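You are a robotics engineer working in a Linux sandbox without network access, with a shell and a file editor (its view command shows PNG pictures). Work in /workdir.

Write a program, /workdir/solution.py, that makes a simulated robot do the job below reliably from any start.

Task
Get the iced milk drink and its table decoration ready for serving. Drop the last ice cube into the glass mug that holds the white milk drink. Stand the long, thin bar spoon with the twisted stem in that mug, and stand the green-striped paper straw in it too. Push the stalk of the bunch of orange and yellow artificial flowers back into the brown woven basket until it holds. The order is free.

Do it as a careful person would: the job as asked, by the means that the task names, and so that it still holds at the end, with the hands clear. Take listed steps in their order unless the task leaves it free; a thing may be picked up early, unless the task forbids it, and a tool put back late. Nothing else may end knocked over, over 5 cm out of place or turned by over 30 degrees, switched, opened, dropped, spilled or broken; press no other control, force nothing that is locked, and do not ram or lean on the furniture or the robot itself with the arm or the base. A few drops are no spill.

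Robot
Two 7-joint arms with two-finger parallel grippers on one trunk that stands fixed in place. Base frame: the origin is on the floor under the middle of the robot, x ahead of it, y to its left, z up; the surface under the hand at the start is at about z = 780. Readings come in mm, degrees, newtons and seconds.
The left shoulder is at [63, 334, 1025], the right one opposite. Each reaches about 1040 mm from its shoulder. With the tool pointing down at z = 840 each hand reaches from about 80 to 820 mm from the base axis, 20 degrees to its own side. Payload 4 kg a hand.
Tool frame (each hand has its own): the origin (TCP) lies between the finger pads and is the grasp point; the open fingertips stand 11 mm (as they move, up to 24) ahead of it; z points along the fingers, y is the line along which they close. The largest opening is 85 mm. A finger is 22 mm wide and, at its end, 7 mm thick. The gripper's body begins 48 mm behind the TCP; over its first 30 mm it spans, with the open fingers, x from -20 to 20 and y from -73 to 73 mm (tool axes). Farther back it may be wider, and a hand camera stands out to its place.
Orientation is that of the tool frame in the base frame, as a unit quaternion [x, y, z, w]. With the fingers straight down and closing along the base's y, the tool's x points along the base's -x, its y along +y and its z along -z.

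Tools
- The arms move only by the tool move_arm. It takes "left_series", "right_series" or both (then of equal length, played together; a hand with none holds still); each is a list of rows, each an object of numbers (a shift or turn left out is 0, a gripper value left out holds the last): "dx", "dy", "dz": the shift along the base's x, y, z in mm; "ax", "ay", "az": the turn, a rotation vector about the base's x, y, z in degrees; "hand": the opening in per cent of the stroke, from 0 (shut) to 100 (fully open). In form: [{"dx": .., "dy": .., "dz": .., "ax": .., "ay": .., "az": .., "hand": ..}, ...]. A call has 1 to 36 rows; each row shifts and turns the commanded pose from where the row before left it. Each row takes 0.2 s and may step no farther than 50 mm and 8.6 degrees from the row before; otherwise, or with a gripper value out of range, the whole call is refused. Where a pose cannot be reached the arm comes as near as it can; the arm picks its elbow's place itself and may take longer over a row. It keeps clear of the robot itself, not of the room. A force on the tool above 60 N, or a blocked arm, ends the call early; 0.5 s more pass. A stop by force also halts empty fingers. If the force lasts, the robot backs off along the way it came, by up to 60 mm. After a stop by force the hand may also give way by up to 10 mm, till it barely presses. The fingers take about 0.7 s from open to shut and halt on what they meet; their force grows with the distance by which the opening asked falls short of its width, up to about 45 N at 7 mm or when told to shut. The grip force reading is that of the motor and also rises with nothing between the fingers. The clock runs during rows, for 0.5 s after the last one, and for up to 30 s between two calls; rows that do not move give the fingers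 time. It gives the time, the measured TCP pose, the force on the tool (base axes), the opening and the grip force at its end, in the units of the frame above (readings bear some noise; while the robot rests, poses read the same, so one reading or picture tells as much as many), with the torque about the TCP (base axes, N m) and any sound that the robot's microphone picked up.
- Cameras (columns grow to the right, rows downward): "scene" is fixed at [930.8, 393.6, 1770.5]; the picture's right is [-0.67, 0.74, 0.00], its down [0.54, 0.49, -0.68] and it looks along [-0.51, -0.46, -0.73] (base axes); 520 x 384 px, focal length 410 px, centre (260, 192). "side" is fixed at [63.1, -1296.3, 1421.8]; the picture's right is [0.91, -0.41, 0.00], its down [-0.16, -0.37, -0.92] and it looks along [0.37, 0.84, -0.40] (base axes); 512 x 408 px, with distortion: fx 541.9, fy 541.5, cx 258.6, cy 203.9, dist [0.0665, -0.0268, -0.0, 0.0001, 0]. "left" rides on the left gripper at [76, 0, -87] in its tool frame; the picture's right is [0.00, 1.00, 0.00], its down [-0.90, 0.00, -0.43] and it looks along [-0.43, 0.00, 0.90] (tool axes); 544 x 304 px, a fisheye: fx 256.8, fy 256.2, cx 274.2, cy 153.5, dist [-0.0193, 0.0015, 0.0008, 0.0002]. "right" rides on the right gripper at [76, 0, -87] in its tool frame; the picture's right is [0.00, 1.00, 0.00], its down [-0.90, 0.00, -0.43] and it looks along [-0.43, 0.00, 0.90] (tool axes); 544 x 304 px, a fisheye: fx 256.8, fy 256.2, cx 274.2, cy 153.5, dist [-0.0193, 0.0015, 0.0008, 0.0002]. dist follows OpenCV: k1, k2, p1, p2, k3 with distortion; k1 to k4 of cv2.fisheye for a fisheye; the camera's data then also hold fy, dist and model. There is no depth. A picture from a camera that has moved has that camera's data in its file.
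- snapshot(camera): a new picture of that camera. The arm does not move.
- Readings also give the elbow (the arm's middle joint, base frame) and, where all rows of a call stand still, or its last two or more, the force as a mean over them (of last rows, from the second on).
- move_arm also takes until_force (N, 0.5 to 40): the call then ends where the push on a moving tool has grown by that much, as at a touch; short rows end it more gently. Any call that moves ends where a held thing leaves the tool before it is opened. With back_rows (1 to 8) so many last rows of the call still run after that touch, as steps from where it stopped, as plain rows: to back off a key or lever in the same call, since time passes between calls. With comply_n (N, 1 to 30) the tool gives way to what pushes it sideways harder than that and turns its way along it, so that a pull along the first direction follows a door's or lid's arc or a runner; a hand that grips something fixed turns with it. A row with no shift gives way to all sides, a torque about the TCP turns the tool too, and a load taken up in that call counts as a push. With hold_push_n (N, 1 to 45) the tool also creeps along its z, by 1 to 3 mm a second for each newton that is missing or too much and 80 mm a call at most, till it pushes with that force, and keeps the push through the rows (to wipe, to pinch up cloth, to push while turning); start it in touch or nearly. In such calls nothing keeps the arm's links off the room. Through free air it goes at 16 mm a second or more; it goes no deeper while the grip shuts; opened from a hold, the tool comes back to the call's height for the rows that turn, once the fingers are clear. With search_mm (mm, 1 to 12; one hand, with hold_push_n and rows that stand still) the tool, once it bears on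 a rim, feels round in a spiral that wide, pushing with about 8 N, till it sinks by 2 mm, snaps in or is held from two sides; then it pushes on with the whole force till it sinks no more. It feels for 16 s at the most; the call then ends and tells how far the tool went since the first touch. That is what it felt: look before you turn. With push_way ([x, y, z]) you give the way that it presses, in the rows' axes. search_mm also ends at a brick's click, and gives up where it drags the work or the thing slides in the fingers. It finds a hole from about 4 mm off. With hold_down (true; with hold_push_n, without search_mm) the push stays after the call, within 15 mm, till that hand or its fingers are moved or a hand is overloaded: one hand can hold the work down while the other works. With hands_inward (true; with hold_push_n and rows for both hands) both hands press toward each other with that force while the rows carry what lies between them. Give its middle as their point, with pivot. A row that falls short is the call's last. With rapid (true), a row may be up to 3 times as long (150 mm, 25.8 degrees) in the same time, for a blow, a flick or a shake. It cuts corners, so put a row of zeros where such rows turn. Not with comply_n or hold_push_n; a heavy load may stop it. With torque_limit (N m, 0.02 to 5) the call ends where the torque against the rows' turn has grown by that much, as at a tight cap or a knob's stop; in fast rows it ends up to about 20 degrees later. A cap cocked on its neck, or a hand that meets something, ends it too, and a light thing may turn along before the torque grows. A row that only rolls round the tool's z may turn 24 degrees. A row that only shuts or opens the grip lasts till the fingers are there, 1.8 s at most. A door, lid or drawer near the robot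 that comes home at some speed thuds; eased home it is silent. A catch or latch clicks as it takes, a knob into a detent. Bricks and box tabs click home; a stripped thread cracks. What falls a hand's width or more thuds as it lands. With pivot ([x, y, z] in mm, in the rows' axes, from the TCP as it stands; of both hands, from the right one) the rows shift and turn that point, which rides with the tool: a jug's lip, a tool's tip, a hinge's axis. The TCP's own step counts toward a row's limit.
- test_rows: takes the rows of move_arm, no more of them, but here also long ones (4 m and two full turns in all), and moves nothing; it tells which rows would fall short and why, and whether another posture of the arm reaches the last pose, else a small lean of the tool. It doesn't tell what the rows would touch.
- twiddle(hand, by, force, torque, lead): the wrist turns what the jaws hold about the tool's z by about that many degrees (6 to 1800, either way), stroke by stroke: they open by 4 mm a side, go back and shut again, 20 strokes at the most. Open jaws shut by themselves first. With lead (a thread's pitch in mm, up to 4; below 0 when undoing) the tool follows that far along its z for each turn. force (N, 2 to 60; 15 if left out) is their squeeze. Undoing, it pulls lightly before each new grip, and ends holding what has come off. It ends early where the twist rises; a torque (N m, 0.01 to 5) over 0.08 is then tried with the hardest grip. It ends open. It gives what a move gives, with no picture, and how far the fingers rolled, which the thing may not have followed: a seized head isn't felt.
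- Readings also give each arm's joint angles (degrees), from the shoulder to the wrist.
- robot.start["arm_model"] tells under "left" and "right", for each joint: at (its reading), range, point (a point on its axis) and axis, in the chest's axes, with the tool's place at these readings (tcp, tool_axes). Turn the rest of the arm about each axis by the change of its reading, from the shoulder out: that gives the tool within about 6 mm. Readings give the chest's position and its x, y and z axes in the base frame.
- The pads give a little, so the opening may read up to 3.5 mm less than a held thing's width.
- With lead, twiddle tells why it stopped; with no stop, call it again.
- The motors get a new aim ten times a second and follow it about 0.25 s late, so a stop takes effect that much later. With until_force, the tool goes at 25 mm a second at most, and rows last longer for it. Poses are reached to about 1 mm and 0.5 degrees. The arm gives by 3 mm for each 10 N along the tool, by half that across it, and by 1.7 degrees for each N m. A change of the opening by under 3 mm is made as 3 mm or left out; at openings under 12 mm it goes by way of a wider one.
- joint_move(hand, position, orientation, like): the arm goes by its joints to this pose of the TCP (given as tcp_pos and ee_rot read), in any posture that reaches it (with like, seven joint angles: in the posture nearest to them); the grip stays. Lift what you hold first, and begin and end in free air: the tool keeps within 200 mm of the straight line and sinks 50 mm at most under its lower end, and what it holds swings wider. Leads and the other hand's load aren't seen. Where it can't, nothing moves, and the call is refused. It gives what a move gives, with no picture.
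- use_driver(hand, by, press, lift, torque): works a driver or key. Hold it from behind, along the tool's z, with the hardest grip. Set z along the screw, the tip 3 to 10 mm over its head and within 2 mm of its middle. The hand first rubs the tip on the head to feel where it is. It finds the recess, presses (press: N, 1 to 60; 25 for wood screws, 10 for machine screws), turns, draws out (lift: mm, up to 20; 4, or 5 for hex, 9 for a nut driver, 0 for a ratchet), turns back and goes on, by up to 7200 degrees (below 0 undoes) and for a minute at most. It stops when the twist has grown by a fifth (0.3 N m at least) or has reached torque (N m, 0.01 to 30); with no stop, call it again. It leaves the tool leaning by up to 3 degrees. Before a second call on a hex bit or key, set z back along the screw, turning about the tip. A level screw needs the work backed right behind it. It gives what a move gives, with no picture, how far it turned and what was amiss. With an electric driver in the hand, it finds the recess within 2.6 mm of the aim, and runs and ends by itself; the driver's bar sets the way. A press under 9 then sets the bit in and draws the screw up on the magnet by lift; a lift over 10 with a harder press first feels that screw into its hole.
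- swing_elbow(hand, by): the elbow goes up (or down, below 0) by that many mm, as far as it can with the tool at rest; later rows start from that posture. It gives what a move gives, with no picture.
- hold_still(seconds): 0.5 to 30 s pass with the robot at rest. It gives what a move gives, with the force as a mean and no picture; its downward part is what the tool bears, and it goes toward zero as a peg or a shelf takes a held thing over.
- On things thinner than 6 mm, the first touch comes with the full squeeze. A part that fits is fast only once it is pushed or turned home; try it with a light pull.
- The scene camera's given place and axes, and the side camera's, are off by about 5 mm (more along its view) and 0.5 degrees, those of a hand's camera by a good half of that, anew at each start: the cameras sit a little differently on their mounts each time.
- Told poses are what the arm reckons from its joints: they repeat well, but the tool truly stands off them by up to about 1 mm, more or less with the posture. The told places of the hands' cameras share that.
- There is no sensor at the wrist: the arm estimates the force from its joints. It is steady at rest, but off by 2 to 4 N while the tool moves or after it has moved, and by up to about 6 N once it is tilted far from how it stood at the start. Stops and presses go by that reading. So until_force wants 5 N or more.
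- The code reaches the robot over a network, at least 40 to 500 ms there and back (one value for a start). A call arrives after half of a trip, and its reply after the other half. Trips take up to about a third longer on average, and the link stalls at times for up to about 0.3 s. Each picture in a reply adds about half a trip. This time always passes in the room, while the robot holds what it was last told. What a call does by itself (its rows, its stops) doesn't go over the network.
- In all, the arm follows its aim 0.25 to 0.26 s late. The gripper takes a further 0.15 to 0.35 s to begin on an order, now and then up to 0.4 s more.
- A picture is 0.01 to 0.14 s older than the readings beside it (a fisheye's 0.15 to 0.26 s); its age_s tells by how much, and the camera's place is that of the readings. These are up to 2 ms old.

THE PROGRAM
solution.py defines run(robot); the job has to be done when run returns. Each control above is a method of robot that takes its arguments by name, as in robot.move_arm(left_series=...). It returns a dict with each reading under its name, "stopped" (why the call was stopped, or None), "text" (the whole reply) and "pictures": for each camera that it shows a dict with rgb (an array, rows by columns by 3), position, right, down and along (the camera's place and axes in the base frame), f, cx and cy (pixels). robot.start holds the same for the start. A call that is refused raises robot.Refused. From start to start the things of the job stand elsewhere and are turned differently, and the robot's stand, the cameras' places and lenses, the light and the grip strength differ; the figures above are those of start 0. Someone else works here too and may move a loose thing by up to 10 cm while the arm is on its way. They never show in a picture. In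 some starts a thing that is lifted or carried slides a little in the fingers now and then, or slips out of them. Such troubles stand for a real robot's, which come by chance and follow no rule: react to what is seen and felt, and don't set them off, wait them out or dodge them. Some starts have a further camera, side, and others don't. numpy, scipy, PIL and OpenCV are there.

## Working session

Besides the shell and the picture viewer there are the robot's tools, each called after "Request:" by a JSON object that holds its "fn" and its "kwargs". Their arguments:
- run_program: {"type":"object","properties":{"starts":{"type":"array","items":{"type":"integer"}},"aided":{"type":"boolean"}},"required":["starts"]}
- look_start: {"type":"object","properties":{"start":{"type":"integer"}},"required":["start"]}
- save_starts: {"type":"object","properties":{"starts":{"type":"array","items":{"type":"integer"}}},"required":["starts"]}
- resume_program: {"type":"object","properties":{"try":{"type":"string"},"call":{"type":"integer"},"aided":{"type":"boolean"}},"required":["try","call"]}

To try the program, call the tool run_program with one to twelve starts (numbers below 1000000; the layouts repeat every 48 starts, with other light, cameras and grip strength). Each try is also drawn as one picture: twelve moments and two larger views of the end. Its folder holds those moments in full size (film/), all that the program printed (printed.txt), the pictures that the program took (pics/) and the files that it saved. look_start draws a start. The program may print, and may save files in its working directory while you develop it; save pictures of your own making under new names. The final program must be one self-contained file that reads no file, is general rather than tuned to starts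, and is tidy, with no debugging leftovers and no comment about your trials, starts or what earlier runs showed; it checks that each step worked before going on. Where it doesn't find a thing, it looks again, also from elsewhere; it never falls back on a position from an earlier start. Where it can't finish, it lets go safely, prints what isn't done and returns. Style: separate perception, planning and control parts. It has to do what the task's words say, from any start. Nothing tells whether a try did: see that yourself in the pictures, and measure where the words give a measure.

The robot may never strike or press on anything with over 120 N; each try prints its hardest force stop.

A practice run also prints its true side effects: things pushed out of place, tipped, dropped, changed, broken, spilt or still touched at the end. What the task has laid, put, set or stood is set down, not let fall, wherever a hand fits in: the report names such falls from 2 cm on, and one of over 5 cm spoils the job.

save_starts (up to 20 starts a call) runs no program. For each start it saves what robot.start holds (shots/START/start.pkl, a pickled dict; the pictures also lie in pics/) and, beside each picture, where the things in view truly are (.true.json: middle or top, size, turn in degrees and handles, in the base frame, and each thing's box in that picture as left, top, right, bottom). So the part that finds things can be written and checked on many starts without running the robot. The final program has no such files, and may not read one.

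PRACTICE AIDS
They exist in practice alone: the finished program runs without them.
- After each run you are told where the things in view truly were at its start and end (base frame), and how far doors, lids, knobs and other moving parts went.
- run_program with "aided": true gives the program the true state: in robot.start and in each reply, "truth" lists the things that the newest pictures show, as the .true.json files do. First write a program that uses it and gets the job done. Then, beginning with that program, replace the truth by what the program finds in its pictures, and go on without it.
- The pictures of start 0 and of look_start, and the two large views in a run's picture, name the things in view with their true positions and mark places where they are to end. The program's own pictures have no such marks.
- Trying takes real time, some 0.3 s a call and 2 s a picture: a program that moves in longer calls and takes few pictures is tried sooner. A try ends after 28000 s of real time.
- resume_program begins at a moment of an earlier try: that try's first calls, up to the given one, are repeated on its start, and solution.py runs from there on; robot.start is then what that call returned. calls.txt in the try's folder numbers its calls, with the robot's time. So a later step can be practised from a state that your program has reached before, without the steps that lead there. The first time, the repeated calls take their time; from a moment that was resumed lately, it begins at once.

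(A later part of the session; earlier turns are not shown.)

```bash
cd /workdir && ls && ls src dev && wc -l src/* && cat dev/b.sh && cat src/a_head.py
```

```text
dev
pics
runs
shots
solution.py
src
start0
tmp
dev:
b.sh
base0.py
bdata.py
bfit.py
bshow.py
btrain.py
cam.py
devtools.py
e1.py
e10.py
e11.py
e12.py
e13.py
e14.py
e15.py
e16.py
e17.py
e18.py
e19.py
e2.py
e20.py
e3.py
e4.py
e5.py
e6.py
e7.py
e8.py
e9.py
ev.py
evall.sh
evb.py
evh.py
evs.py
fl.py
hull.py
hull2.py
kin.py
lay.py
load.py
mock.py
mockall.sh
mont.py
scan.py
showlog.py
summ.py
t1.py
t10.py
t2.py
t3.py
t4.py
t5.py
t6.py
t7.py
t8.py
t9.py
tr.py
why.py

src:
a_head.py
b_see.py
b_t.py
b_z.py
c_plan.py
c_task.py
d_control.py
e_job.py
  145 src/a_head.py
  206 src/b_see.py
  275 src/b_t.py
  133 src/b_z.py
  252 src/c_plan.py
  189 src/c_task.py
  146 src/d_control.py
  467 src/e_job.py
 1813 total
#!/bin/bash
# dev/b.sh aided | dev | final
cd /workdir
case $1 in
 aided) (cat src/*.py dev/devtools.py; echo; echo "find=true_find") > solution.py;;
 dev) cat src/*.py dev/devtools.py > solution.py;;
esac
"""Serve the iced milk drink: ice cube, straw and bar spoon into the mug, flowers into the basket.

Lengths are in mm, angles in degrees, forces in N; places are in the robot's base frame.
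The file has four parts: geometry, perception, planning and control, followed by the job itself.
"""
import itertools
import math
from contextlib import contextmanager, suppress
from dataclasses import dataclass, field
from functools import cached_property, partial

import cv2
import numpy as np
from scipy import ndimage, optimize
from scipy.spatial.transform import Rotation

TABLE = 780.0
UP = np.array([0.0, 0.0, 1.0])
NOTHING = np.zeros((0, 4))
HANDS = ("left", "right")
CAMERA_AT = np.array([76.0, 0.0, -87.0])
CAMERA_PITCH = 25.5

ICE_SIDE, ICE_HEIGHT = 25.0, 22.0
BOWL_RADIUS, BOWL_RIM, BOWL_FLOOR = 65.0, TABLE + 36, TABLE + 5
MUG_RADIUS, MUG_RIM, MUG_FLOOR = 44.0, TABLE + 132, TABLE + 11
MILK_RADIUS, MILK_LEVEL = 36.5, TABLE + 65
BASKET_RADIUS, BASKET_RIM, FOAM_LEVEL, HOLE_RADIUS = 42.0, TABLE + 93, TABLE + 62, 5.0
STICK_LENGTH, STICK_LEVEL = {"straw": 197.0, "spoon": 290.0}, TABLE + 3
STRAW_WIDTH = 6.0
STALK_RADIUS, STALK_LENGTH = 4.25, 50.0


class Trouble(Exception):
    """A step did not work out; the message says what was seen or felt."""


class Unreachable(Trouble):
    """An arm cannot get to any of the poses offered to it."""


class Missing(Trouble):
    """A thing is not found anywhere on the table."""


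def other_hand(hand):
    return HANDS[1 - HANDS.index(hand)]


# ======================================================================================
# Geometry
# ======================================================================================

def unit(v):
    v = np.asarray(v, float)
    return v / np.linalg.norm(v, axis=-1, keepdims=True)


def norm(v):
    return np.linalg.norm(v, axis=-1)


def heading(azimuth, rise=0.0):
    """Unit vector with this compass direction and this angle above the horizontal."""
    a, e = math.radians(azimuth), math.radians(rise)
    return np.array([math.cos(a) * math.cos(e), math.sin(a) * math.cos(e), math.sin(e)])


def azimuth_of(v):
    return math.degrees(math.atan2(v[1], v[0]))


def angle_between(a, b):
    return math.degrees(math.acos(np.clip(unit(a) @ unit(b), -1, 1)))


def at_height(p, z):
    return np.array([p[0], p[1], z])


def turn(axis, degrees):
    return Rotation.from_rotvec(unit(axis) * degrees, degrees=True).as_matrix()


def swing(a, b):
    """The least rotation that takes direction a to direction b."""
    return Rotation.align_vectors([b], [a])[0].as_matrix()


def frame(z, x):
    """Rotation matrix with this z axis, and its x axis as near to x as it can be."""
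    z, x = unit(z), np.asarray(x, float)
    x = unit(x - z * (x @ z))
    return np.column_stack([x, np.cross(z, x), z])


@dataclass
class Pose:
    p: np.ndarray
    R: np.ndarray = field(default_factory=lambda: np.eye(3))

    @staticmethod
    def placing(local, point, R):
        """The pose with orientation R that puts a point given in tool axes at a place in the room."""
        return Pose(np.asarray(point, float) - R @ np.asarray(local, float), R)

    @staticmethod
    def looking(eye, target, top):
        """The pose that puts the hand camera at eye, aimed at target, the picture's top toward top."""
        return Pose.placing(CAMERA_AT, eye, frame(target - eye, top) @ turn([0, 1, 0], CAMERA_PITCH))

    def to_room(self, local):
        return np.asarray(local, float) @ self.R.T + self.p

    def to_tool(self, point):
        return (np.asarray(point, float) - self.p) @ self.R

    def __mul__(self, local):
        return Pose(self.to_room(local.p), self.R @ local.R)

    def __getitem__(self, index):
        """One or some of many poses that are kept as stacks."""
        return Pose(self.p[index], self.R[index])

    def inverse(self):
        return Pose(-self.p @ self.R, self.R.T)

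    @property
    def z(self):
        return self.R[:, 2]

    def shifted(self, by):
        return Pose(self.p + by, self.R)

    def turned(self, R, about):
        return Pose(about + R @ (self.p - about), R @ self.R)

    def steps_to(self, goal, shift, angle):
        """Evenly spaced poses after this one up to goal, no farther apart than shift and angle."""
        vector = Rotation.from_matrix(goal.R @ self.R.T).as_rotvec()
        count = max(1, math.ceil(norm(goal.p - self.p) / shift), math.ceil(math.degrees(norm(vector)) / angle))
        return [Pose(self.p + (goal.p - self.p) * t, Rotation.from_rotvec(vector * t).as_matrix() @ self.R)
                for t in np.arange(1, count + 1) / count]
```

```bash
cd /workdir && cat src/e_job.py
```

```text
@dataclass
class Burden:
    """A thing in a hand: its name, the way it is held, its pose in the hand and the pose it was taken from."""
    name: str
    hold: Hold
    pose: Pose
    origin: Pose


class Worker:
    """Knows where the things are and which hand holds what; looks for things, takes them up and sets them down."""

    def __init__(self, robot):
        self.bot = Robot(robot)
        self.places = {}
        self.last_seen = {}
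        self.burdens = {}

    def travel(self, hand, options, target=None, extra=NOTHING):
        """Takes the hand to the first pose of the best option; the later poses may come close to the target."""
        shapes = {name: shape_of(name, pose) for name, pose in self.places.items()}
        shape = shapes.pop(target, NOTHING)
        return self.bot.travel(hand, options, np.vstack([extra, *shapes.values()]), shape)

    def rest(self, hand):
        options = rest_poses(hand)
        if norm(self.bot.pose(hand).p - options[0][1][0].p) > 20:
            self.travel(hand, options)

    def survey(self):
        """Looks over the whole table with both hands' cameras, calibrates these and notes what they show."""
        for hand in HANDS:
            self.bot.grip(hand, Robot.STROKE)
            self.rest(hand)
        views = {hand: [] for hand in HANDS}
        for hand in HANDS:
            for pose in survey_poses(hand):
                with suppress(Unreachable):
                    self.travel(hand, [(0, [pose])])
                    views[hand].append(self.bot.view(hand, "survey"))
            self.rest(hand)
            calibrate(views[hand])
        for name in FINDERS:
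            self.note(name, views["left"] + views["right"])

    def note(self, name, views, around=None):
        """Looks for a thing in the views, where it was or else around a spot, and notes and gives its pose."""
        expected = self.places.get(name)
        self.forget(name)
        found = FINDERS[name](views, middle_of(name, expected) if expected else around, expected)
        judged(name, views, found)  # DEV
        if found:
            self.places[name] = found
        return found

    def forget(self, name):
        if name in self.places:
            self.last_seen[name] = middle_of(name, self.places.pop(name))

    def look(self, hand, name, tag=""):
        """Finds a thing anew from where the hand is; gives how it has moved since."""
        before = self.places[name]
        if not self.note(name, [self.bot.view(hand, tag + " " + name)]):
            raise Trouble(f"the {name} is not seen where it was")
        return self.places[name] * before.inverse()

    def views_of(self, spot, rises=(70, 80, 60), distance=330):
        """Two views of a spot from different sides, by the empty hand that is nearest to it."""
        hand = min(HANDS, key=lambda h: (h in self.burdens, norm(spot - self.bot.planner.arms[h].shoulder)))
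        self.rest(other_hand(hand))
        self.bot.grip(hand, Robot.STROKE)
        views, azimuths = [], np.arange(0, 360, 45)
        with suppress(Unreachable):
            for _ in range(2):
                self.travel(hand, watch_poses(spot, azimuths, rises, distance))
                views.append(self.bot.view(hand, "inspect"))
                azimuths = azimuth_of(views[0].eye.p - spot) + np.arange(90, 271, 30)
        return views

    def whereabouts(self, name):
        """The pose of a thing; if that is not known, the table is searched for it."""
        for spot in search_spots(self.last_seen.get(name)):
            if name not in self.places:
                views = self.views_of(spot + UP * 30)
                if views:
                    self.note(name, views, spot)
        if name not in self.places:
            raise Missing(f"the {name} is nowhere to be seen")
        return self.places[name]

    def approach(self, hand, name, options_for, opening=None):
        """Takes the hand to the first pose of an option, following the thing, and gives the option's poses."""
        for _ in range(4):
            options = options_for(self.whereabouts(name))
            if opening:
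                self.bot.grip(hand, opening)
            poses = self.travel(hand, options, name)
            change = self.look(hand, name, "hover")
            if is_slight(change, poses[-1].p, 20):
                return [change * pose for pose in poses]
        raise Trouble(f"the {name} does not stay in one place")

    def seize(self, hand, name, hold, options_for):
        """Shuts the fingers on a thing and gives the poses of the option used; else the hand backs out again."""
        bot = self.bot
        hover, near, grip, *beyond = self.approach(hand, name, options_for, hold.opening)
        way_out = [hover]
        try:
            bot.move(hand, hover, near, step=25)
            before, change = self.places[name], self.look(hand, name, "near")
            if not is_slight(change, grip.p, 12):
                raise Trouble(f"the {name} has been moved")
            if name == "bunch" and not stands(before):
                self.places[name] = before
            else:
                near, grip = change * near, change * grip
            way_out = [near, hover]
            bot.move(hand, near)
            if bot.feel(hand, grip, step=5, until_force=12) and norm(bot.pose(hand).p - grip.p) > 3:
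                raise Trouble(f"the fingers meet something on their way to the {name}")
            bot.view(hand, "at " + name)  # DEV
            bot.grip_gently(hand, STRAW_WIDTH) if name == "straw" else bot.grip(hand, 0)
            if not bot.holds(hand, hold):
                raise Trouble(f"the fingers stand at {bot.width(hand):.0f} mm and do not hold the {name}")
        except Trouble:
            bot.grip(hand, hold.opening)
            bot.leave(hand, *way_out)
            raise
        return [hover, near, grip, *beyond]

    def bear(self, hand, burden):
        self.burdens[hand] = burden
        self.bot.load[hand] = shape_of(burden.name, burden.pose)

    def pick(self, hand, name, options_for):
        """Takes a thing up, unless the hand has it already; gives its pose in the hand."""
        if hand not in self.burdens:
            self.whereabouts(name)
            self.rest(other_hand(hand))
            _, _, grip, lifted = self.seize(hand, name, HOLDS[name], options_for)
            origin = self.places.pop(name)
            if name == "straw" and origin.to_tool(grip.p)[2] < STICK_LENGTH[name] / 2:
                origin = reversed_stick(name, origin)
            self.bear(hand, Burden(name, HOLDS[name], grip.inverse() * origin, origin))
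            self.bot.leave(hand, grip.shifted(UP * (lifted.p[2] - self.bot.aim[hand].p[2])), step=12)
        self.make_sure(hand)
        return self.burdens[hand].pose

    def make_sure(self, hand):
        if not self.bot.holds(hand, self.burdens[hand].hold):
            raise Trouble(f"the {self.burdens[hand].name} has slipped out of the {hand} hand")

    def let_go(self, hand, opening):
        burden = self.burdens.pop(hand)
        self.last_seen[burden.name] = middle_of(burden.name, self.bot.pose(hand) * burden.pose)
        self.bot.load[hand] = NOTHING
        self.bot.grip(hand, opening)

    def take_stock(self):
        """Finds out which hand has lost what it held."""
        self.bot.settle()
        for hand, burden in list(self.burdens.items()):
            if not self.bot.holds(hand, burden.hold):
                self.let_go(hand, burden.hold.opening)

    def put_back(self, hand):
        """Sets what the hand holds down where it was taken from."""
        bot, burden = self.bot, self.burdens[hand]
        self.rest(other_hand(hand))
        hover, down = self.travel(hand, put_backs(burden.name, burden.origin, burden.pose))
        bot.move(hand, down.shifted(UP * 30), step=12)
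        bot.feel(hand, down, step=4, until_force=6)
        self.let_go(hand, burden.hold.opening)
        back = bot.aim[hand].shifted(-down.z * 90)
        bot.leave(hand, back, Pose(at_height(back.p, hover.p[2] + 30), back.R))


def is_slight(change, point, limit):
    """Whether a change of pose shifts a point by less than the limit, and turns it little."""
    return norm(change.to_room(point) - point) < limit and Rotation.from_matrix(change.R).magnitude() < math.radians(15)


# ======================================================================================
# The job
# ======================================================================================

class Job(Worker):
    """Carries out the four steps, checks each, and tries again where one has failed."""

    ATTEMPTS = 7
    STEPS = {"ice": "drop the ice cube into the mug", "bunch": "push the flowers into the basket",
             "spoon": "stand the bar spoon in the mug", "straw": "stand the straw in the mug"}

    def __init__(self, robot):
        super().__init__(robot)
        self.done = set()
        self.pressed_home = False

    def run(self):
        try:
            self.survey()
            for name in self.STEPS:
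                self.carry_out(name)
            for hand in HANDS:
                self.rest(hand)
        except Trouble as trouble:
            print(f"Giving up: {trouble}")
        undone = [text for name, text in self.STEPS.items() if name not in self.done]
        print("Not done: " + "; ".join(undone) if undone else "The drink and its decoration are ready.")

    def carry_out(self, name):
        step = {"ice": self.serve_ice, "bunch": self.plant_bunch}.get(name, partial(self.stand_stick, name))
        for _ in range(self.ATTEMPTS):
            try:
                self.attempt(name, step)
            except Missing as missing:
                print(f"{name}: {missing}")
                break
            if name in self.done:
                return
        for hand in list(self.burdens):
            self.put_back(hand)

    def attempt(self, name, step):
        """Does a step as far as it goes; once the thing is out of the hands, looks whether it is where it belongs."""
        for part in (step, partial(self.check, name)):
            try:
                part()
            except Missing:
                raise
            except Trouble as trouble:
                print(f"{name}: {trouble}")
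                trace("TROUBLE", trouble)  # DEV
                self.take_stock()

    def check(self, name):
        if self.burdens or (name in self.places and (name == "ice" or not stands(self.places[name]))):
            return
        if name != "bunch":
            self.inspect_mug(name)
        elif name in self.places:
            self.inspect_basket()

    def inspect_mug(self, name):
        """Looks into the mug for this thing, and for where the sticks that were put there now stand."""
        views = self.views_of(self.whereabouts("mug").p)
        mug = views and self.note("mug", views)
        if not mug:
            raise Trouble("the mug is not seen where it was")
        if name == "ice" and floating_ice(views, mug):
            self.done.add(name)
        for stick in STICK_LENGTH.keys() & (self.done | {name}):
            found = standing_stick(stick, views, mug)
            judged(stick, views, found)  # DEV
            if found:
                self.places[stick] = found
                self.done.add(stick)
            elif stick not in self.done:
                self.forget(stick)

    def inspect_basket(self):
        """Looks whether the bunch stands upright and deep in the foam."""
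        views = self.views_of(self.places["bunch"].to_room(BUNCH_MIDDLE), (55, 65, 75), 280)
        bunch = views and self.note("bunch", views)
        if bunch and self.pressed_home and bunch.p[2] < FOAM_LEVEL - 32 and angle_between(bunch.z, UP) < 8:
            self.done.add("bunch")

    def serve_ice(self, hand="right"):
        bot = self.bot
        held = self.pick(hand, "ice", ice_grasps)
        self.whereabouts("mug")
        self.rest(other_hand(hand))
        hover, release = self.approach(hand, "mug", partial(ice_drops, held))
        with bot.venture(hand, hover):
            bot.move(hand, hover)
            bot.move(hand, release, step=5, until_force=8)
            bot.view(hand, "release ice")  # DEV
            self.let_go(hand, bot.width(hand) + 9)

    def stand_stick(self, name, hand="right", watcher="left"):
        """One hand holds the stick over the mug; the other one's camera tells how the two stand to each other."""
        bot = self.bot
        held = self.pick(hand, name, partial(stick_grasps, name))
        if "mug" not in self.places:
            self.inspect_mug(None)
        mug, neighbour = self.places["mug"], next((self.places[n] for n in STICK_LENGTH if n in self.done), None)
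        self.rest(watcher)
        poses = self.travel(hand, stick_entries(mug, held, bot.planner.arms[hand].shoulder, neighbour), "mug")
        azimuth = azimuth_of((poses[0] * held).z)
        swept = np.vstack([carried(hand_balls(HOLDS[name].opening) + [0, 0, 0, 15], pose) for pose in poses])
        bot.grip(watcher, Robot.STROKE)
        for sides in ((90, 75, 105), (55, 125)):
            azimuths = [azimuth + sign * side for sign in (1, -1) for side in sides]
            self.travel(watcher, watch_poses(mug.p + UP * 50, azimuths, (45, 35, 55), 320, (0, 90, 270)), extra=swept)
            view = bot.view(watcher, "watch " + name)
            self.confirm_mug(view)
            seen = held_stick(name, view, bot.pose(hand) * held, STICK_HOLD[name])
            judged(name, [view], seen)  # DEV
            if seen:
                held = bot.pose(hand).inverse() * seen
                self.bear(hand, Burden(name, HOLDS[name], held, self.burdens[hand].origin))
                break
        self.make_sure(hand)
        hover, mouth, bottom, back, away = stick_entry(self.places["mug"], held, azimuth, neighbour)
        try:
            bot.move(hand, hover, step=15)
            bot.move(hand, mouth, step=5, until_force=6)
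            self.confirm_mug(bot.view(watcher, "mouth " + name))
            bot.feel(hand, bottom, step=5, until_force=5)
            if bot.pose(hand).p[2] > bottom.p[2] + 30:
                raise Trouble(f"the {name} is stopped above the mug's bottom")
        except Trouble:
            bot.leave(hand, hover)
            raise
        bot.view(watcher, "bottom " + name)  # DEV
        self.places[name] = bot.pose(hand) * held
        self.let_go(hand, 20)
        bot.leave(hand, back, away)

    def confirm_mug(self, view):
        before = self.places["mug"]
        if not self.note("mug", [view]) or norm(self.places["mug"].p - before.p) > 15:
            self.forget("mug")
            raise Trouble("the mug is not seen where it was")

    def plant_bunch(self, holder="left", presser="right"):
        """One hand sets the stalk's tip into the hole. Its fingers cannot follow the stalk past the basket's rim,
        so the other hand takes the bunch over at the top and presses it home."""
        bot = self.bot
        if presser in self.burdens:
            self.put_back(presser)
        if "bunch" in self.places and stands(self.places["bunch"]):
            self.rest(holder)
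            way_out = self.take_crown(presser)
        else:
            self.pick(holder, "bunch", stalk_grasps)
            hover, hole, azimuth = self.aim_stalk(holder, presser)
            try:
                self.thread_stalk(holder, hole, azimuth)
                way_out = self.take_crown(presser)
            except Trouble:
                self.places.pop("bunch", None)
                self.rest(presser)
                bot.leave(holder, hover)
                raise
            self.let_go(holder, HOLDS["bunch"].opening)
            back = bot.aim[holder].shifted(-bot.aim[holder].z * 140)
            bot.leave(holder, back)
            bot.view(holder, "backed")  # DEV
        try:
            self.press_home(presser, *way_out)
        finally:
            if bot.pose(holder).p[2] < TABLE + 200:
                bot.leave(holder, bot.aim[holder].shifted(UP * 140))

    def measure_bunch(self, hand, view):
        self.make_sure(hand)
        burden = self.burdens[hand]
        held = held_bunch(view, burden.pose)
        judged("bunch", [view], held and view.tool * held)  # DEV
        self.bear(hand, Burden("bunch", burden.hold, held or burden.pose, burden.origin))
        return self.burdens[hand].pose

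    def aim_stalk(self, hand, helper):
        """Brings the stalk over the basket; gives the pose there, the hole's place and the azimuth of the lean."""
        bot, shoulder = self.bot, self.bot.planner.arms[hand].shoulder
        for _ in range(3):
            basket = self.whereabouts("basket")
            self.rest(helper)
            held = self.measure_bunch(hand, bot.view(hand, "held bunch"))
            hover = self.travel(hand, stalk_entries(held, shoulder, basket), "basket")[0]
            view = bot.view(hand, "hover hole")
            self.measure_bunch(hand, view)
            hole = hole_in_slit(view, basket)
            judged("basket", [view], hole)  # DEV
            if not hole:
                hole = self.note("basket", self.views_of(basket.p))
                if not hole or norm(hole.p - basket.p) > 5:
                    continue
                self.rest(helper)
                hover = self.travel(hand, stalk_entries(held, shoulder, hole), "basket")[0]
            return hover, hole, azimuth_of((hover * held).z)
        raise Trouble("the basket does not stay in one place")

    def thread_stalk(self, hand, hole, azimuth):
        """Sets the leaning stalk's tip on the foam before the hole and slides it forward till it drops in."""
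        bot = self.bot

        def entry(ahead, height, aside=0.0, lean=STALK_LEAN):
            spot = hole.p + heading(azimuth + 90) * aside
            return stalk_entry(spot, self.burdens[hand].pose, azimuth, ahead, height, lean)

        bot.move(hand, entry(0, 45), step=15)
        bot.move(hand, entry(8, 15), step=8, until_force=10)
        for aside in (0, 0, 2.5, -2.5, 5, -5):
            view = bot.view(hand, "slit 15")
            self.measure_bunch(hand, view)
            seen = hole_in_slit(view, hole)
            judged("basket", [view], seen)  # DEV
            hole = seen or hole
            bot.move(hand, entry(-3.5, 6, aside), step=6)
            bot.move(hand, entry(-3.5, -4, aside), step=2)
            bot.move(hand, entry(3.5, -4, aside), step=1)
            bot.move(hand, entry(2.5, -9, aside), step=2)
            bot.view(hand, "entered")  # DEV
            bot.settle()
            trace("short", round(bot.pose(hand).p[2] - bot.aim[hand].p[2], 1), bot.reading["left_wrist_force"])  # DEV
            if bot.pose(hand).p[2] < bot.aim[hand].p[2] + 3.5:
                bot.move(hand, entry(2.5, -5.5, aside, 4), step=3)
                self.places["basket"] = hole
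                self.places["bunch"] = bot.pose(hand) * self.measure_bunch(hand, bot.view(hand, "handover"))
                bot.load[hand] = NOTHING
                return
            bot.move(hand, entry(2.5, 8, aside), entry(8, 15), step=4)
        raise Trouble("the stalk does not find the hole")

    def take_crown(self, hand):
        """Pinches the topmost berry ball of the bunch whose stalk is in the hole; gives the way out from there."""
        for tries_left in (2, 1, 0):
            bunch = self.places["bunch"]
            try:
                hover, near, pinch = self.seize(hand, "bunch", HOLDS["crown"], crown_grasps)
            except Trouble as trouble:
                if not tries_left or isinstance(trouble, Unreachable):
                    raise
                print(f"bunch: {trouble}")
                self.places.setdefault("bunch", bunch)
            else:
                self.bot.view(hand, "shut crown")  # DEV
                origin = self.origin_of_bunch = self.burdens["left"].origin if "left" in self.burdens else self.origin_of_bunch
                self.bear(hand, Burden("bunch", HOLDS["crown"], pinch.inverse() * self.places.pop("bunch"), origin))
                return near, hover

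    def press_home(self, hand, near, hover):
        """Sets the bunch upright, lets the stalk slide down the hole and presses till it snaps in."""
        bot, held = self.bot, self.burdens[hand].pose
        bunch = bot.aim[hand] * held
        upright = bot.aim[hand].turned(swing(bunch.z, UP), bunch.p)
        home = upright.shifted(UP * (FOAM_LEVEL - 40 - bunch.p[2]))
        with suppress(Trouble):
            bot.move(hand, upright, step=5)
            bot.feel(hand, home.shifted(-UP * 10), step=5, until_force=8)
            trace("slid to", round(bot.pose(hand).p[2] - home.p[2], 1))  # DEV
            self.make_sure(hand)
            if bot.pose(hand).p[2] < home.p[2] + 14:
                for _ in range(7):
                    bot.move(hand, bot.aim[hand].shifted(-UP * 10), step=3)
                    self.pressed_home = bot.heard("snap") or bot.push(hand) > 48
                    if self.pressed_home:
                        break
        trace("pressed to", round(bot.pose(hand).p[2] - home.p[2], 1), self.pressed_home, bot.push(hand))  # DEV
        bot.leave(hand, bot.pose(hand).shifted(UP), step=10)
        bunch = bot.pose(hand) * held
        if bunch.p[2] > FOAM_LEVEL - 20 and bot.holds(hand, HOLDS["crown"]):
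            bot.leave(hand, upright.shifted(UP * 140))
            raise Trouble("the stalk does not slide down the hole")
        self.places["bunch"] = bunch
        self.let_go(hand, bot.width(hand) + 12)
        back = bot.aim[hand].shifted(-bot.aim[hand].z * 60)
        bot.leave(hand, back, back.shifted(UP * 80), step=10)


def run(robot):
    try:  # DEV
        Job(robot).run()
    finally:  # DEV
        save_log()  # DEV
```

```bash
cd /workdir && cat src/b_see.py src/b_t.py
```

```text
# ======================================================================================
# Perception
# ======================================================================================

WORKTOP = np.array([[190.0, -680.0], [1030.0, 680.0]])


def blur(image, sigma):
    return cv2.GaussianBlur(np.asarray(image, np.float32), (0, 0), sigma)


def ramp(values, low, high):
    return np.clip((values - low) / (high - low), 0, 1).astype(np.float32)


@dataclass
class Mounting:
    """What has been learnt of a hand camera: its error on the mount (shift, rotation vector) and its colour cast."""
    error: np.ndarray = field(default_factory=lambda: np.zeros(6))
    cast: np.ndarray = field(default_factory=lambda: np.ones(3))


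class View:
    """One picture of a hand camera, the geometry that goes with it, and maps of what its pixels look like."""

    FIELD = 1.03

    def __init__(self, picture, tool, opening, mounting):
        self.rgb, self.tool, self.opening, self.mounting = picture["rgb"], tool, opening, mounting
        self.focal = np.array([picture["f"], picture.get("fy", picture["f"])])
        self.centre = np.array([picture["cx"], picture["cy"]])
        self.lens = np.array(picture["dist"][:4], float)
        self.told = Pose(np.array(picture["position"], float), frame(picture["along"], picture["right"]))

    @property
    def eye(self):
        error = self.mounting.error
        return self.told * Pose(error[:3], Rotation.from_rotvec(error[3:], degrees=True).as_matrix())

    def bent(self, angle):
        return 1 + angle ** 2 * np.polyval(self.lens[::-1], angle ** 2)

    def project(self, points):
        local = self.eye.to_tool(points)
        radius = np.hypot(local[..., 0], local[..., 1]) + 1e-9
        angle = np.minimum(np.arctan2(radius, local[..., 2]), 1.5)
        return local[..., :2] * (angle * self.bent(angle) / radius)[..., None] * self.focal + self.centre

    def rays(self, pixels):
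        flat = (np.asarray(pixels, float) - self.centre) / self.focal
        angle = radius = norm(flat) + 1e-9
        for _ in range(4):
            angle = radius / self.bent(angle)
        return np.concatenate([flat * (np.sin(angle) / radius)[..., None], np.cos(angle)[..., None]], -1) @ self.eye.R.T

    def on_level(self, pixels, z):
        rays = self.rays(pixels)
        return self.eye.p + rays * (z - self.eye.p[2]) / rays[..., 2:]

    def sample(self, points, *maps):
        """How far each point is in plain view (0 to 1), followed by the values of the maps there."""
        pixels = self.project(points).astype(np.float32)
        table = pixels.reshape(-1, pixels.shape[-2], 2)
        return [cv2.remap(image, table, None, cv2.INTER_LINEAR).reshape(pixels.shape[:-1] + image.shape[2:])
                for image in (self.clear,) + maps]

    def sharpness(self, points):
        """How far this view counts at these points: 1 nearby, less from afar."""
        return 1 / (1 + (norm(points - self.eye.p) / 520) ** 6)

    @cached_property
    def clear(self):
        """1 where the room is seen, 0 on the fingers and outside the lens's circle."""
        rows, columns = np.indices(self.rgb.shape[:2])
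        mask = (norm((np.dstack([columns, rows]) - self.centre) / self.focal) < self.FIELD).astype(np.uint8)
        side, tip = self.opening / 2, 24 - 13 * (self.opening / 85) ** 2
        pad = [(11, side - 1, tip + 2), (11, side + 9, tip + 2), (11, side - 1, -16), (14, side + 15, -12)]
        knuckle = [(14, side + 2, -12), (14, side + 17, -12), (18, side + 32, -34), (18, side / 3 + 66, -70),
                   (18, max(side - 14, 7), -55)]
        for part, sign in itertools.product((pad, knuckle), (1, -1)):
            corners = [(x * front, y * sign, z) for x, y, z in part for front in (1, -1)]
            outline = cv2.convexHull(self.project(self.tool.to_room(corners)).round().astype(np.int32))
            cv2.fillConvexPoly(mask, outline, 0)
        return cv2.erode(mask, np.ones((3, 3), np.uint8), borderValue=0).astype(np.float32)

    @cached_property
    def colour(self):
        return (self.rgb / 255 / self.mounting.cast).astype(np.float32)

    @cached_property
    def light(self):
        """Logarithm of the brightness, to which shade and exposure only add a constant."""
        return np.log(self.rgb.mean(2, dtype=np.float32) / 255 + 0.04)

    @cached_property
    def dark(self):
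        return -self.light

    @cached_property
    def thin(self):
        """High on thin things, whether lighter or darker than what is behind them."""
        behind = cv2.medianBlur(((self.light + 3.3) * 75).astype(np.uint8), 17) / 75 - 3.3
        return blur(np.minimum(np.abs(blur(self.light, 0.6) - behind), 0.4), 0.8)

    def tint(self, *weights):
        colour = blur(self.colour, 0.7)
        return colour @ np.float32(weights) / (colour.mean(2) + 0.04)

    @cached_property
    def green(self):
        return self.tint(-0.5, 1, -0.5)

    @cached_property
    def gleam(self):
        """High on steel and on the straw's stripes of both colours, low on the reddish table."""
        return self.light + 3 * self.green

    @cached_property
    def blue(self):
        return self.tint(-0.5, -0.5, 1)

    @cached_property
    def frost(self):
        """Higher on ice than on milk, be that in the shade or overexposed."""
        return self.blue - 0.3 * self.light

    @cached_property
    def warm(self):
        return self.tint(1, -0.5, -0.5)

    @cached_property
    def bloom(self):
        """1 on orange and yellow, else 0."""
        return ramp(-self.blue, 0.22, 0.42) * ramp(self.tint(1, -1, 0), -0.28, -0.12) * ramp(self.light - np.median(self.light), -0.7, -0.2)

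    @cached_property
    def leaf(self):
        return ramp(self.green, 0.1, 0.25) * (1 - self.bloom)

    @cached_property
    def flowers(self):
        """Three maps in one: orange, yellow and green."""
        orange = self.bloom * ramp(self.tint(1, -1, 0), 0.05, 0.2)
        return np.dstack([orange, self.bloom - orange, self.leaf])


class Sheet:
    """A level grid of points, on which pictures are laid flat."""

    def __init__(self, low, high, pitch):
        self.low, self.pitch = np.asarray(low, float)[:2], pitch
        counts = np.ceil((np.asarray(high)[:2] - self.low) / pitch).astype(int) + 1
        self.xy = self.low + pitch * np.moveaxis(np.indices(counts), 0, -1)

    def at(self, z):
        return np.dstack([self.xy, np.full(self.xy.shape[:2], z)])


def calibrate(views):
    """Learns a camera's colour cast from the table, and its error on the mount from the table's grain,
    which has to lie in the same place in all views."""
    mounting, sheet, half, reach = views[0].mounting, Sheet(*WORKTOP, 2.0), 16, 7
    table = sheet.at(TABLE)
    flats, tints = [], []
    for view in views:
        seen, light, rgb = view.sample(table, view.light, view.rgb)
        seen = (seen > 0.99) & (norm(table - view.eye.p) < 1.5 * (view.eye.p[2] - TABLE))
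        grain = blur(light, 0.8) - blur(light, 4)
        flats.append((np.tanh(grain / 0.05), ndimage.minimum_filter(seen, 2 * (half + reach) + 1, mode="constant")))
        tints.append(np.log(rgb[seen] + 1.0) - np.log(rgb[seen] + 1.0).mean(1, keepdims=True))
    mounting.cast = np.exp(np.median(np.vstack(tints), 0))

    pairs = []
    for (a, (flat_a, seen_a)), (b, (flat_b, seen_b)) in itertools.combinations(zip(views, flats), 2):
        spots, shifts, weights = [], [], []
        for i, j in np.argwhere((seen_a & seen_b)[::12, ::12]) * 12:
            wide = half + reach
            match = cv2.matchTemplate(flat_b[i - wide:i + wide + 1, j - wide:j + wide + 1],
                                      flat_a[i - half:i + half + 1, j - half:j + half + 1], cv2.TM_CCOEFF_NORMED)
            u, v = np.unravel_index(match.argmax(), match.shape)
            if match[u, v] < 0.45 or max(abs(u - reach), abs(v - reach)) == reach:
                continue
            top = match[u - 1:u + 2, v - 1:v + 2]
            slope = np.array([top[2, 1] - top[0, 1], top[1, 2] - top[1, 0]]) / 2
            twist = (top[0, 2] + top[2, 0] - top[0, 0] - top[2, 2]) / 4
            bend = np.array([[-np.diff(top[:, 1], 2)[0], twist], [twist, -np.diff(top[1], 2)[0]]])
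            if np.linalg.eigvalsh(bend)[0] > 0.01:
                spots.append(table[i, j])
                shifts.append([*(sheet.pitch * (np.array([u, v]) - reach + np.linalg.solve(bend, slope))), 0])
                weights.append(np.linalg.cholesky(bend / (1.1 - match[u, v])))
        if spots:
            pairs.append((a, a.project(spots), b, b.project(np.add(spots, shifts)), np.array(weights)))

    def misfit(error):
        mounting.error = error
        apart = [np.einsum("ni,nij->nj", (a.on_level(in_a, TABLE) - b.on_level(in_b, TABLE))[:, :2], weights).ravel()
                 for a, in_a, b, in_b, weights in pairs]
        return np.concatenate(apart + [error / [5, 5, 5, 0.7, 0.7, 0.7]])

    for scale in (2.0, 0.3):
        mounting.error = optimize.least_squares(misfit, mounting.error, loss="cauchy", f_scale=scale).x
    calibrate.info = sum(len(p[1]) for p in pairs), np.median(np.abs(misfit(mounting.error)))  # DEV
    for view in views:
        view.__dict__.pop("clear", None)


@dataclass
class Cue:
    """A trait by which a thing is known: on a map of the view, points on the thing outdo points beside it.
    Both are stacks of point lists in the thing's own axes; the least of `on` is set against `rival` of `off`."""
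    map: str
    on: list
    off: list = None
    scale: float = 0.1
    margin: float = 0.0
    rival: object = np.max

    def evidence(self, view, poses):
        """For each pose, the mean evidence (-1 to 1 a point) and the share of the points that is in view."""
        stack = np.array(self.on + (self.off or []), float)
        points = stack.reshape(-1, 3) @ poses.R.transpose(0, 2, 1) + poses.p[:, None]
        seen, values = (a.reshape(-1, *stack.shape[:2]) for a in view.sample(points, getattr(view, self.map)))
        beside = self.rival(values[:, len(self.on):], 1) if self.off else 0
        lead = values[:, :len(self.on)].min(1) - beside - self.margin
        seen = seen.min(1) * view.sharpness(points.mean(1))[:, None]
        return (seen * lead / (np.abs(lead) + self.scale)).mean(1), seen.mean(1)


def judge(views, cues, poses, doubt=0.12, strictness=7.0):
    """How well each of many poses fits the views, up to 1. The weakest cues count most, and what is hardly seen
    scores low."""
    evidence, seen = np.sum([[cue.evidence(view, poses) for cue in cues] for view in views], 0).transpose(1, 0, 2)
    merits = (evidence + 0.25 * doubt) / (seen + doubt)
    return -np.log(np.exp(-strictness * merits).mean(0)) / strictness * (seen / (seen + doubt)).mean(0)


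def varied(pose, changes):
    """Many poses: this one shifted and turned about its origin by each row of changes."""
    turns = Rotation.from_rotvec(changes[:, 3:], degrees=True).as_matrix()
    return Pose(pose.p + changes[:, :3], turns @ pose.R)


def sliding(shift, angle=0):
    """The changes by which a thing varies that stays on its level."""
    return np.diag([shift, shift, 0, 0, 0, angle])[[0, 1, 5] if angle else [0, 1]]


def hinge(pose, height, axis, degrees):
    """The change that turns a pose about an axis through a point on its z axis."""
    return np.concatenate([np.cross(pose.z * height, axis) * math.radians(degrees), np.multiply(axis, degrees)])


def refine(views, cues, pose, spread, rounds=9, count=160):
    """The best score near a pose, and the pose that has it. Each row of spread is a change by which it may vary."""
    random = np.random.default_rng(0)
    mean, cover = np.zeros(len(spread)), np.eye(len(spread))
    for _ in range(rounds):
        draws = random.multivariate_normal(mean, cover, count)
        draws[0] = mean
        best = draws[np.argsort(-judge(views, cues, varied(pose, draws @ spread)))[:count // 8]]
        mean, cover = best.mean(0), 0.25 * cover + 0.75 * np.cov(best.T)
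    found = varied(pose, mean[None] @ spread)
    return judge(views, cues, found)[0], found[0]


def best_fit(views, cues, guesses, spread, least, expected=None):
    """The best of the refined guesses, if it scores at least so much. Being where it is expected counts for it."""
    fits = [refine(views, cues, guess, spread) for guess in guesses + ([expected] if expected else [])]
    best_fit.fits = sorted(fits, key=lambda fit: -fit[0])  # DEV
    if expected:
        fits = [(score + 0.1 * (norm(pose.p - expected.p) < 12), pose) for score, pose in fits]
    score, pose = max(fits, key=lambda fit: fit[0], default=(-1, None))
    return pose if score >= least else None


def region(around, reach):
    """The corners of the part of the table that is searched."""
    return WORKTOP if around is None else np.clip([around[:2] - reach, around[:2] + reach], *WORKTOP)


def likely_spots(views, cues, z, around, count=6):
    """Places on a level at which rough cues fit best."""
    points = Sheet(*region(around, 140), 5.0).at(z)
    batches = np.array_split(points.reshape(-1, 3), 1 + points.size // 9000)
    scores = np.concatenate([judge(views, cues, Pose(p, np.eye(3)[None])) for p in batches]).reshape(points.shape[:2])
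    peaks = (scores == ndimage.maximum_filter(scores, 9)) & (scores > 0)
    return points[peaks][np.argsort(-scores[peaks])[:count]]


def scan(views, cues, spot, reach, yaws=(0,), pitch=3.0):
    """The pose that fits best of a lattice around a spot."""
    steps = np.arange(-reach, reach + 1, pitch)
    poses = varied(Pose(spot), np.array([(x, y, 0, 0, 0, yaw) for x in steps for y in steps for yaw in yaws]))
    return poses[judge(views, cues, poses).argmax()]


def ring(radius, z=0.0, count=32):
    angles = np.linspace(0, 2 * np.pi, count, endpoint=False)
    return np.column_stack([radius * np.cos(angles), radius * np.sin(angles), np.full(count, z)])


def square(side, z=0.0):
    edge = np.column_stack([np.full(5, side / 2), np.linspace(-8, 8, 5), np.full(5, z)])
    return np.vstack([edge @ turn(UP, angle) for angle in range(0, 360, 90)])


def along(low, high, aside=0.0, count=24):
    return np.column_stack([np.zeros(count), np.full(count, aside), np.linspace(low, high, count)])


def oval(middle, length, width, grown):
    x, y, z = ring(1, 0, 20).T
    return np.column_stack([z, y * (width / 2 + grown), middle + x * (length / 2 + grown)])


# Mug, basket and ice cube ---------------------------------------------------------------

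def find_mug(views, around, expected):
    """The middle of the mug's rim. The mug is a bright disc of milk below a thin bright ring of glass."""
    milk, floor = MILK_LEVEL - MUG_RIM, MUG_FLOOR - MUG_RIM
    rough = [Cue("light", [ring(MILK_RADIUS - 6, milk, 12)], [ring(MILK_RADIUS + 6, milk, 12)], 0.25)]
    cues = [Cue("light", [ring(MILK_RADIUS - gap, milk)], [ring(MILK_RADIUS + gap, z) for z in (milk, floor)], 0.15,
                rival=np.min) for gap in (2, 5)]
    cues += [Cue("light", [ring(MUG_RADIUS)], [ring(MUG_RADIUS - 4), ring(MUG_RADIUS + 4)], 0.06, rival=np.mean)]
    guesses = [scan(views, cues, spot, 12) for spot in likely_spots(views, rough, MUG_RIM, around)]
    return best_fit(views, cues, guesses, sliding(1.5), 0.42, expected)


def hole_cues():
    return [Cue("dark", [ring(HOLE_RADIUS - gap, 0, 16)], [ring(HOLE_RADIUS + gap, 0, 16)], 0.15) for gap in (1.5, 4)]


def find_basket(views, around, expected):
    """The mouth of the basket's hole. The basket is a reddish brown rim above green foam with a black hole in it."""
    rim = BASKET_RIM - FOAM_LEVEL
    rough = [Cue("green", [ring(16, 0, 12)], None, 0.08, 0.05),
             Cue("warm", [ring(BASKET_RADIUS, rim, 12)], [ring(16, 0, 12)], 0.15, 0.1),
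             Cue("blue", [ring(16, 0, 12), ring(BASKET_RADIUS, rim, 12)], None, 0.1, -0.3)]
    cues = rough + hole_cues() + [Cue("dark", [ring(BASKET_RADIUS, rim)], [ring(BASKET_RADIUS + 22, rim)], 0.2)]
    guesses = [scan(views, cues, spot, 27) for spot in likely_spots(views, rough, FOAM_LEVEL, around)]
    return best_fit(views, cues, guesses, sliding(1.5), 0.31, expected)


def hole_in_slit(view, expected):
    """The basket's hole, as the hand that holds the bunch sees it between its shut fingers."""
    view.clear = np.ones_like(view.light)
    return best_fit([view], hole_cues(), [scan([view], hole_cues(), expected.p, 10, pitch=1.0)], sliding(0.5), 0.61)


def find_bowl(views, cube):
    """The glass bowl is a thin dark ring around the cube."""
    beside = [ring(BOWL_RADIUS + gap, 0, 48) for gap in (-4, 4)]
    cues = [Cue("dark", [ring(BOWL_RADIUS, 0, 48)], beside, 0.06, rival=np.mean)]
    return best_fit(views, cues, [scan(views, cues, at_height(cube.p, BOWL_RIM), 54)], sliding(1.5), 0.22)


def find_ice(views, around, expected):
    """The middle of the cube, a pale, bluish box. In the bowl its x axis is the one that points most to the wall."""
    ends = (ICE_HEIGHT / 2 - 1, 1 - ICE_HEIGHT / 2)
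    rough = [Cue(name, [ring(7, 0, 8)], [ring(26, 0, 8)], scale) for name, scale in (("light", 0.15), ("blue", 0.08))]
    cues = [Cue(name, [square(ICE_SIDE - 2 * gap, z) for z in ends], [square(ICE_SIDE + 2 * gap, z) for z in ends],
                scale, rival=np.min)
            for name, gap, scale in (("light", 1.8, 0.15), ("light", 4, 0.15), ("blue", 4, 0.04))]
    cues += [Cue("blue", [ring(6, 5, 12)], None, 0.02, 0.07)]
    level = expected.p[2] if expected else BOWL_FLOOR + ICE_HEIGHT / 2
    guesses = [scan(views, cues, spot, 9, range(0, 90, 15)) for spot in likely_spots(views, rough, level, around, 8)]
    cube = best_fit(views, cues, guesses, sliding(1.5, 7), 0.4, expected)
    if not cube:
        return None
    fits = best_fit.fits  # DEV
    if expected and norm(cube.p - expected.p) < 12:
        outward = expected.R[:, 0]
    else:
        bowl = find_bowl(views, cube)
        level, outward = (BOWL_FLOOR if bowl else TABLE) + ICE_HEIGHT / 2, cube.p - (bowl or cube).p
    best_fit.fits = fits  # DEV
    turns = [cube.R @ turn(UP, angle) for angle in range(0, 360, 90)]
    return Pose(at_height(cube.p, level), max(turns, key=lambda R: R[:, 0] @ outward))


def floating_ice(views, mug):
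    """The cube in the mug is a bluish square on the milk."""
    cues = [Cue("frost", [square(ICE_SIDE - 2 * gap)], [square(ICE_SIDE + 2 * gap)], 0.02, 0.015) for gap in (2, 4)]
    guess = scan(views, cues, at_height(mug.p, MILK_LEVEL), 21, range(0, 90, 15))
    return best_fit(views, cues, [guess], sliding(1.5, 7), 0.27)


# Straw and spoon: the origin is the foot (the spoon's bowl), z runs along the stick ------

def lines_on_table(views, name, length, around, count=30):
    """Middles and directions of the best thin ridges of a map that lie on the table and are so long."""
    sheet = Sheet(*region(around, 300), 1.5)
    points, total, weight = sheet.at(STICK_LEVEL), 0, 0.1
    for view in views:
        seen, values = view.sample(points, getattr(view, name))
        seen = cv2.erode(seen, np.ones((7, 7))) * view.sharpness(points)
        total, weight = total + seen * (values - blur(values * seen, 25) / (blur(seen, 25) + 1e-6)), weight + seen
    image, side = (total / weight).astype(np.float32), int(norm(points.shape[:2]))
    lines = []
    for angle in np.arange(0, 180, 1.5):
        axes = turn(UP, angle)[:2, :2]
        corner = np.array(image.shape) / 2 - axes @ [side / 2, side / 2]
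        turned = cv2.warpAffine(image, np.column_stack([axes[::-1, ::-1], corner[::-1]]), (side, side),
                                flags=cv2.INTER_LINEAR | cv2.WARP_INVERSE_MAP)
        turned = cv2.blur(turned, (1, 21))
        ridge = turned - np.maximum(np.roll(turned, 4, 1), np.roll(turned, -4, 1))
        ridge = cv2.blur(ridge / (np.abs(ridge) + 0.06), (1, int(length / sheet.pitch)))
        for _ in range(3):
            _, value, _, (j, i) = cv2.minMaxLoc(ridge)
            middle = sheet.low + sheet.pitch * (corner + axes @ [i, j])
            lines.append((value, at_height(middle, STICK_LEVEL), heading(angle)))
            ridge[max(0, i - 100):i + 100, max(0, j - 8):j + 8] = 0
    kept = []
    for _, middle, way in sorted(lines, key=lambda line: -line[0]):
        if all(norm(np.cross(middle - m, w)) > 12 or norm(middle - m) > length or abs(way @ w) < 0.97 for m, w in kept):
            kept.append((middle, way))
    return kept[:count]


def lying_cues(name):
    """The straw is a bright green line that ends; the spoon is a glinting grey line between a bowl and a disc."""
    length = STICK_LENGTH[name]
    if name == "straw":
        ends = [np.vstack([along(gap, gap * 3, 0, 4), along(length - gap, length - gap * 3, 0, 4)]) for gap in (2, -2)]
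        lines = {aside: along(4, length - 4, aside, 36) for aside in (-6, -1, 0, 1, 6)}
        return [Cue("green", [lines[0]], [lines[-6], lines[6]], 0.04, 0.04),
                Cue("gleam", [lines[-1], lines[1]], [lines[-6], lines[6]], 0.3),
                Cue("gleam", ends[:1], ends[1:], 0.5)]
    cues = [Cue("gleam", [along(start, start + 75)], [along(start, start + 75, aside)], 0.1)
            for start in (43, 118, 193) for aside in (-5, 5)]
    stem = [along(50 + ahead, 250 + ahead, aside, 36) for ahead in (0, 4, 8) for aside in (-1.5, 1.5)]
    cues += [Cue("green", [along(50, 250, 9, 36)], stem, 0.02, -0.095)]
    return cues + [Cue("green", [oval(*shape, -gap)], [oval(*shape, gap)], 0.02)
                   for shape in ((20, 38, 24), (length - 8, 17, 16)) for gap in (2.5, 4.5)]


def find_stick(name, views, around, expected):
    """A stick that lies on the table."""
    cues, steps = lying_cues(name), np.arange(-90, 91, 3.0)[:, None] - STICK_LENGTH[name] / 2
    guesses = []
    for middle, way in lines_on_table(views, *(("green", 180) if name == "straw" else ("gleam", 220)), around):
        for ahead in (way, -way):
            if not expected or ahead @ expected.z > -0.9:
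                feet, R = middle + ahead * steps, frame(ahead, UP)
                scores = judge(views, cues, Pose(feet, R[None]))
                guesses.append((scores.max(), Pose(feet[scores.argmax()], R)))
    guesses = [pose for _, pose in sorted(guesses, key=lambda guess: -guess[0])[:5]]
    return best_fit(views, cues, guesses, sliding(2, 0.7), 0.22 if name == "straw" else 0.3, expected)


def shaft_cues(name, low, high):
    """A stick in the air is a thin line before any background, and the straw a green one."""
    ends = np.linspace(low, high, 4)
    maps = [("thin", 0.04, 0.01)] + [("green", 0.03, 0.0)] * (name == "straw")
    return [Cue(map_name, [along(a, b)], [along(a, b) + aside for aside in ring(9, 0, 4)], scale, margin, np.mean)
            for a, b in zip(ends, ends[1:]) for map_name, scale, margin in maps]


def held_stick(name, view, expected, hold):
    """A stick that the other hand holds so far from its foot: it may have turned between the pads."""
    across, cues = expected.R[:, 1], shaft_cues(name, 10, hold - 30)
    ways = np.array([hinge(expected, hold, across, 0.5), [*np.cross(across, expected.z), 0, 0, 0]])
    changes = np.array(list(itertools.product(range(-50, 51), range(-8, 9, 2))))
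    poses = varied(expected, changes @ ways)
    best = (judge([view], cues, poses) - 0.002 * np.abs(changes[:, 0])).argmax()
    return best_fit([view], cues, [poses[best]], ways, 0.18, expected)


def standing_stick(name, views, mug):
    """A stick that stands in the mug and leans on its rim."""
    feet = np.vstack([ring(radius, MUG_FLOOR - MUG_RIM, radius) for radius in (32, 22, 11)])
    feet, rests = np.moveaxis(list(itertools.product(feet, ring(MUG_RADIUS - 5, 0, 120))), 1, 0)
    z = unit(rests - feet)
    y = unit(np.cross(UP, z))
    poses = Pose(mug.p + feet, np.stack([np.cross(y, z), y, z], -1))
    cues = shaft_cues(name, STICK_LENGTH[name] * 0.45, STICK_LENGTH[name] - 12)
    scores = np.concatenate([judge(views, cues, poses[part]) for part in np.array_split(np.arange(len(feet)), 8)])
    spread = np.diag([1.5, 1.5, 0, 0.7, 0.7, 0])[[0, 1, 3, 4]]
    return best_fit(views, cues, [poses[i] for i in np.argsort(-scores)[:3]], spread, 0.25)
```

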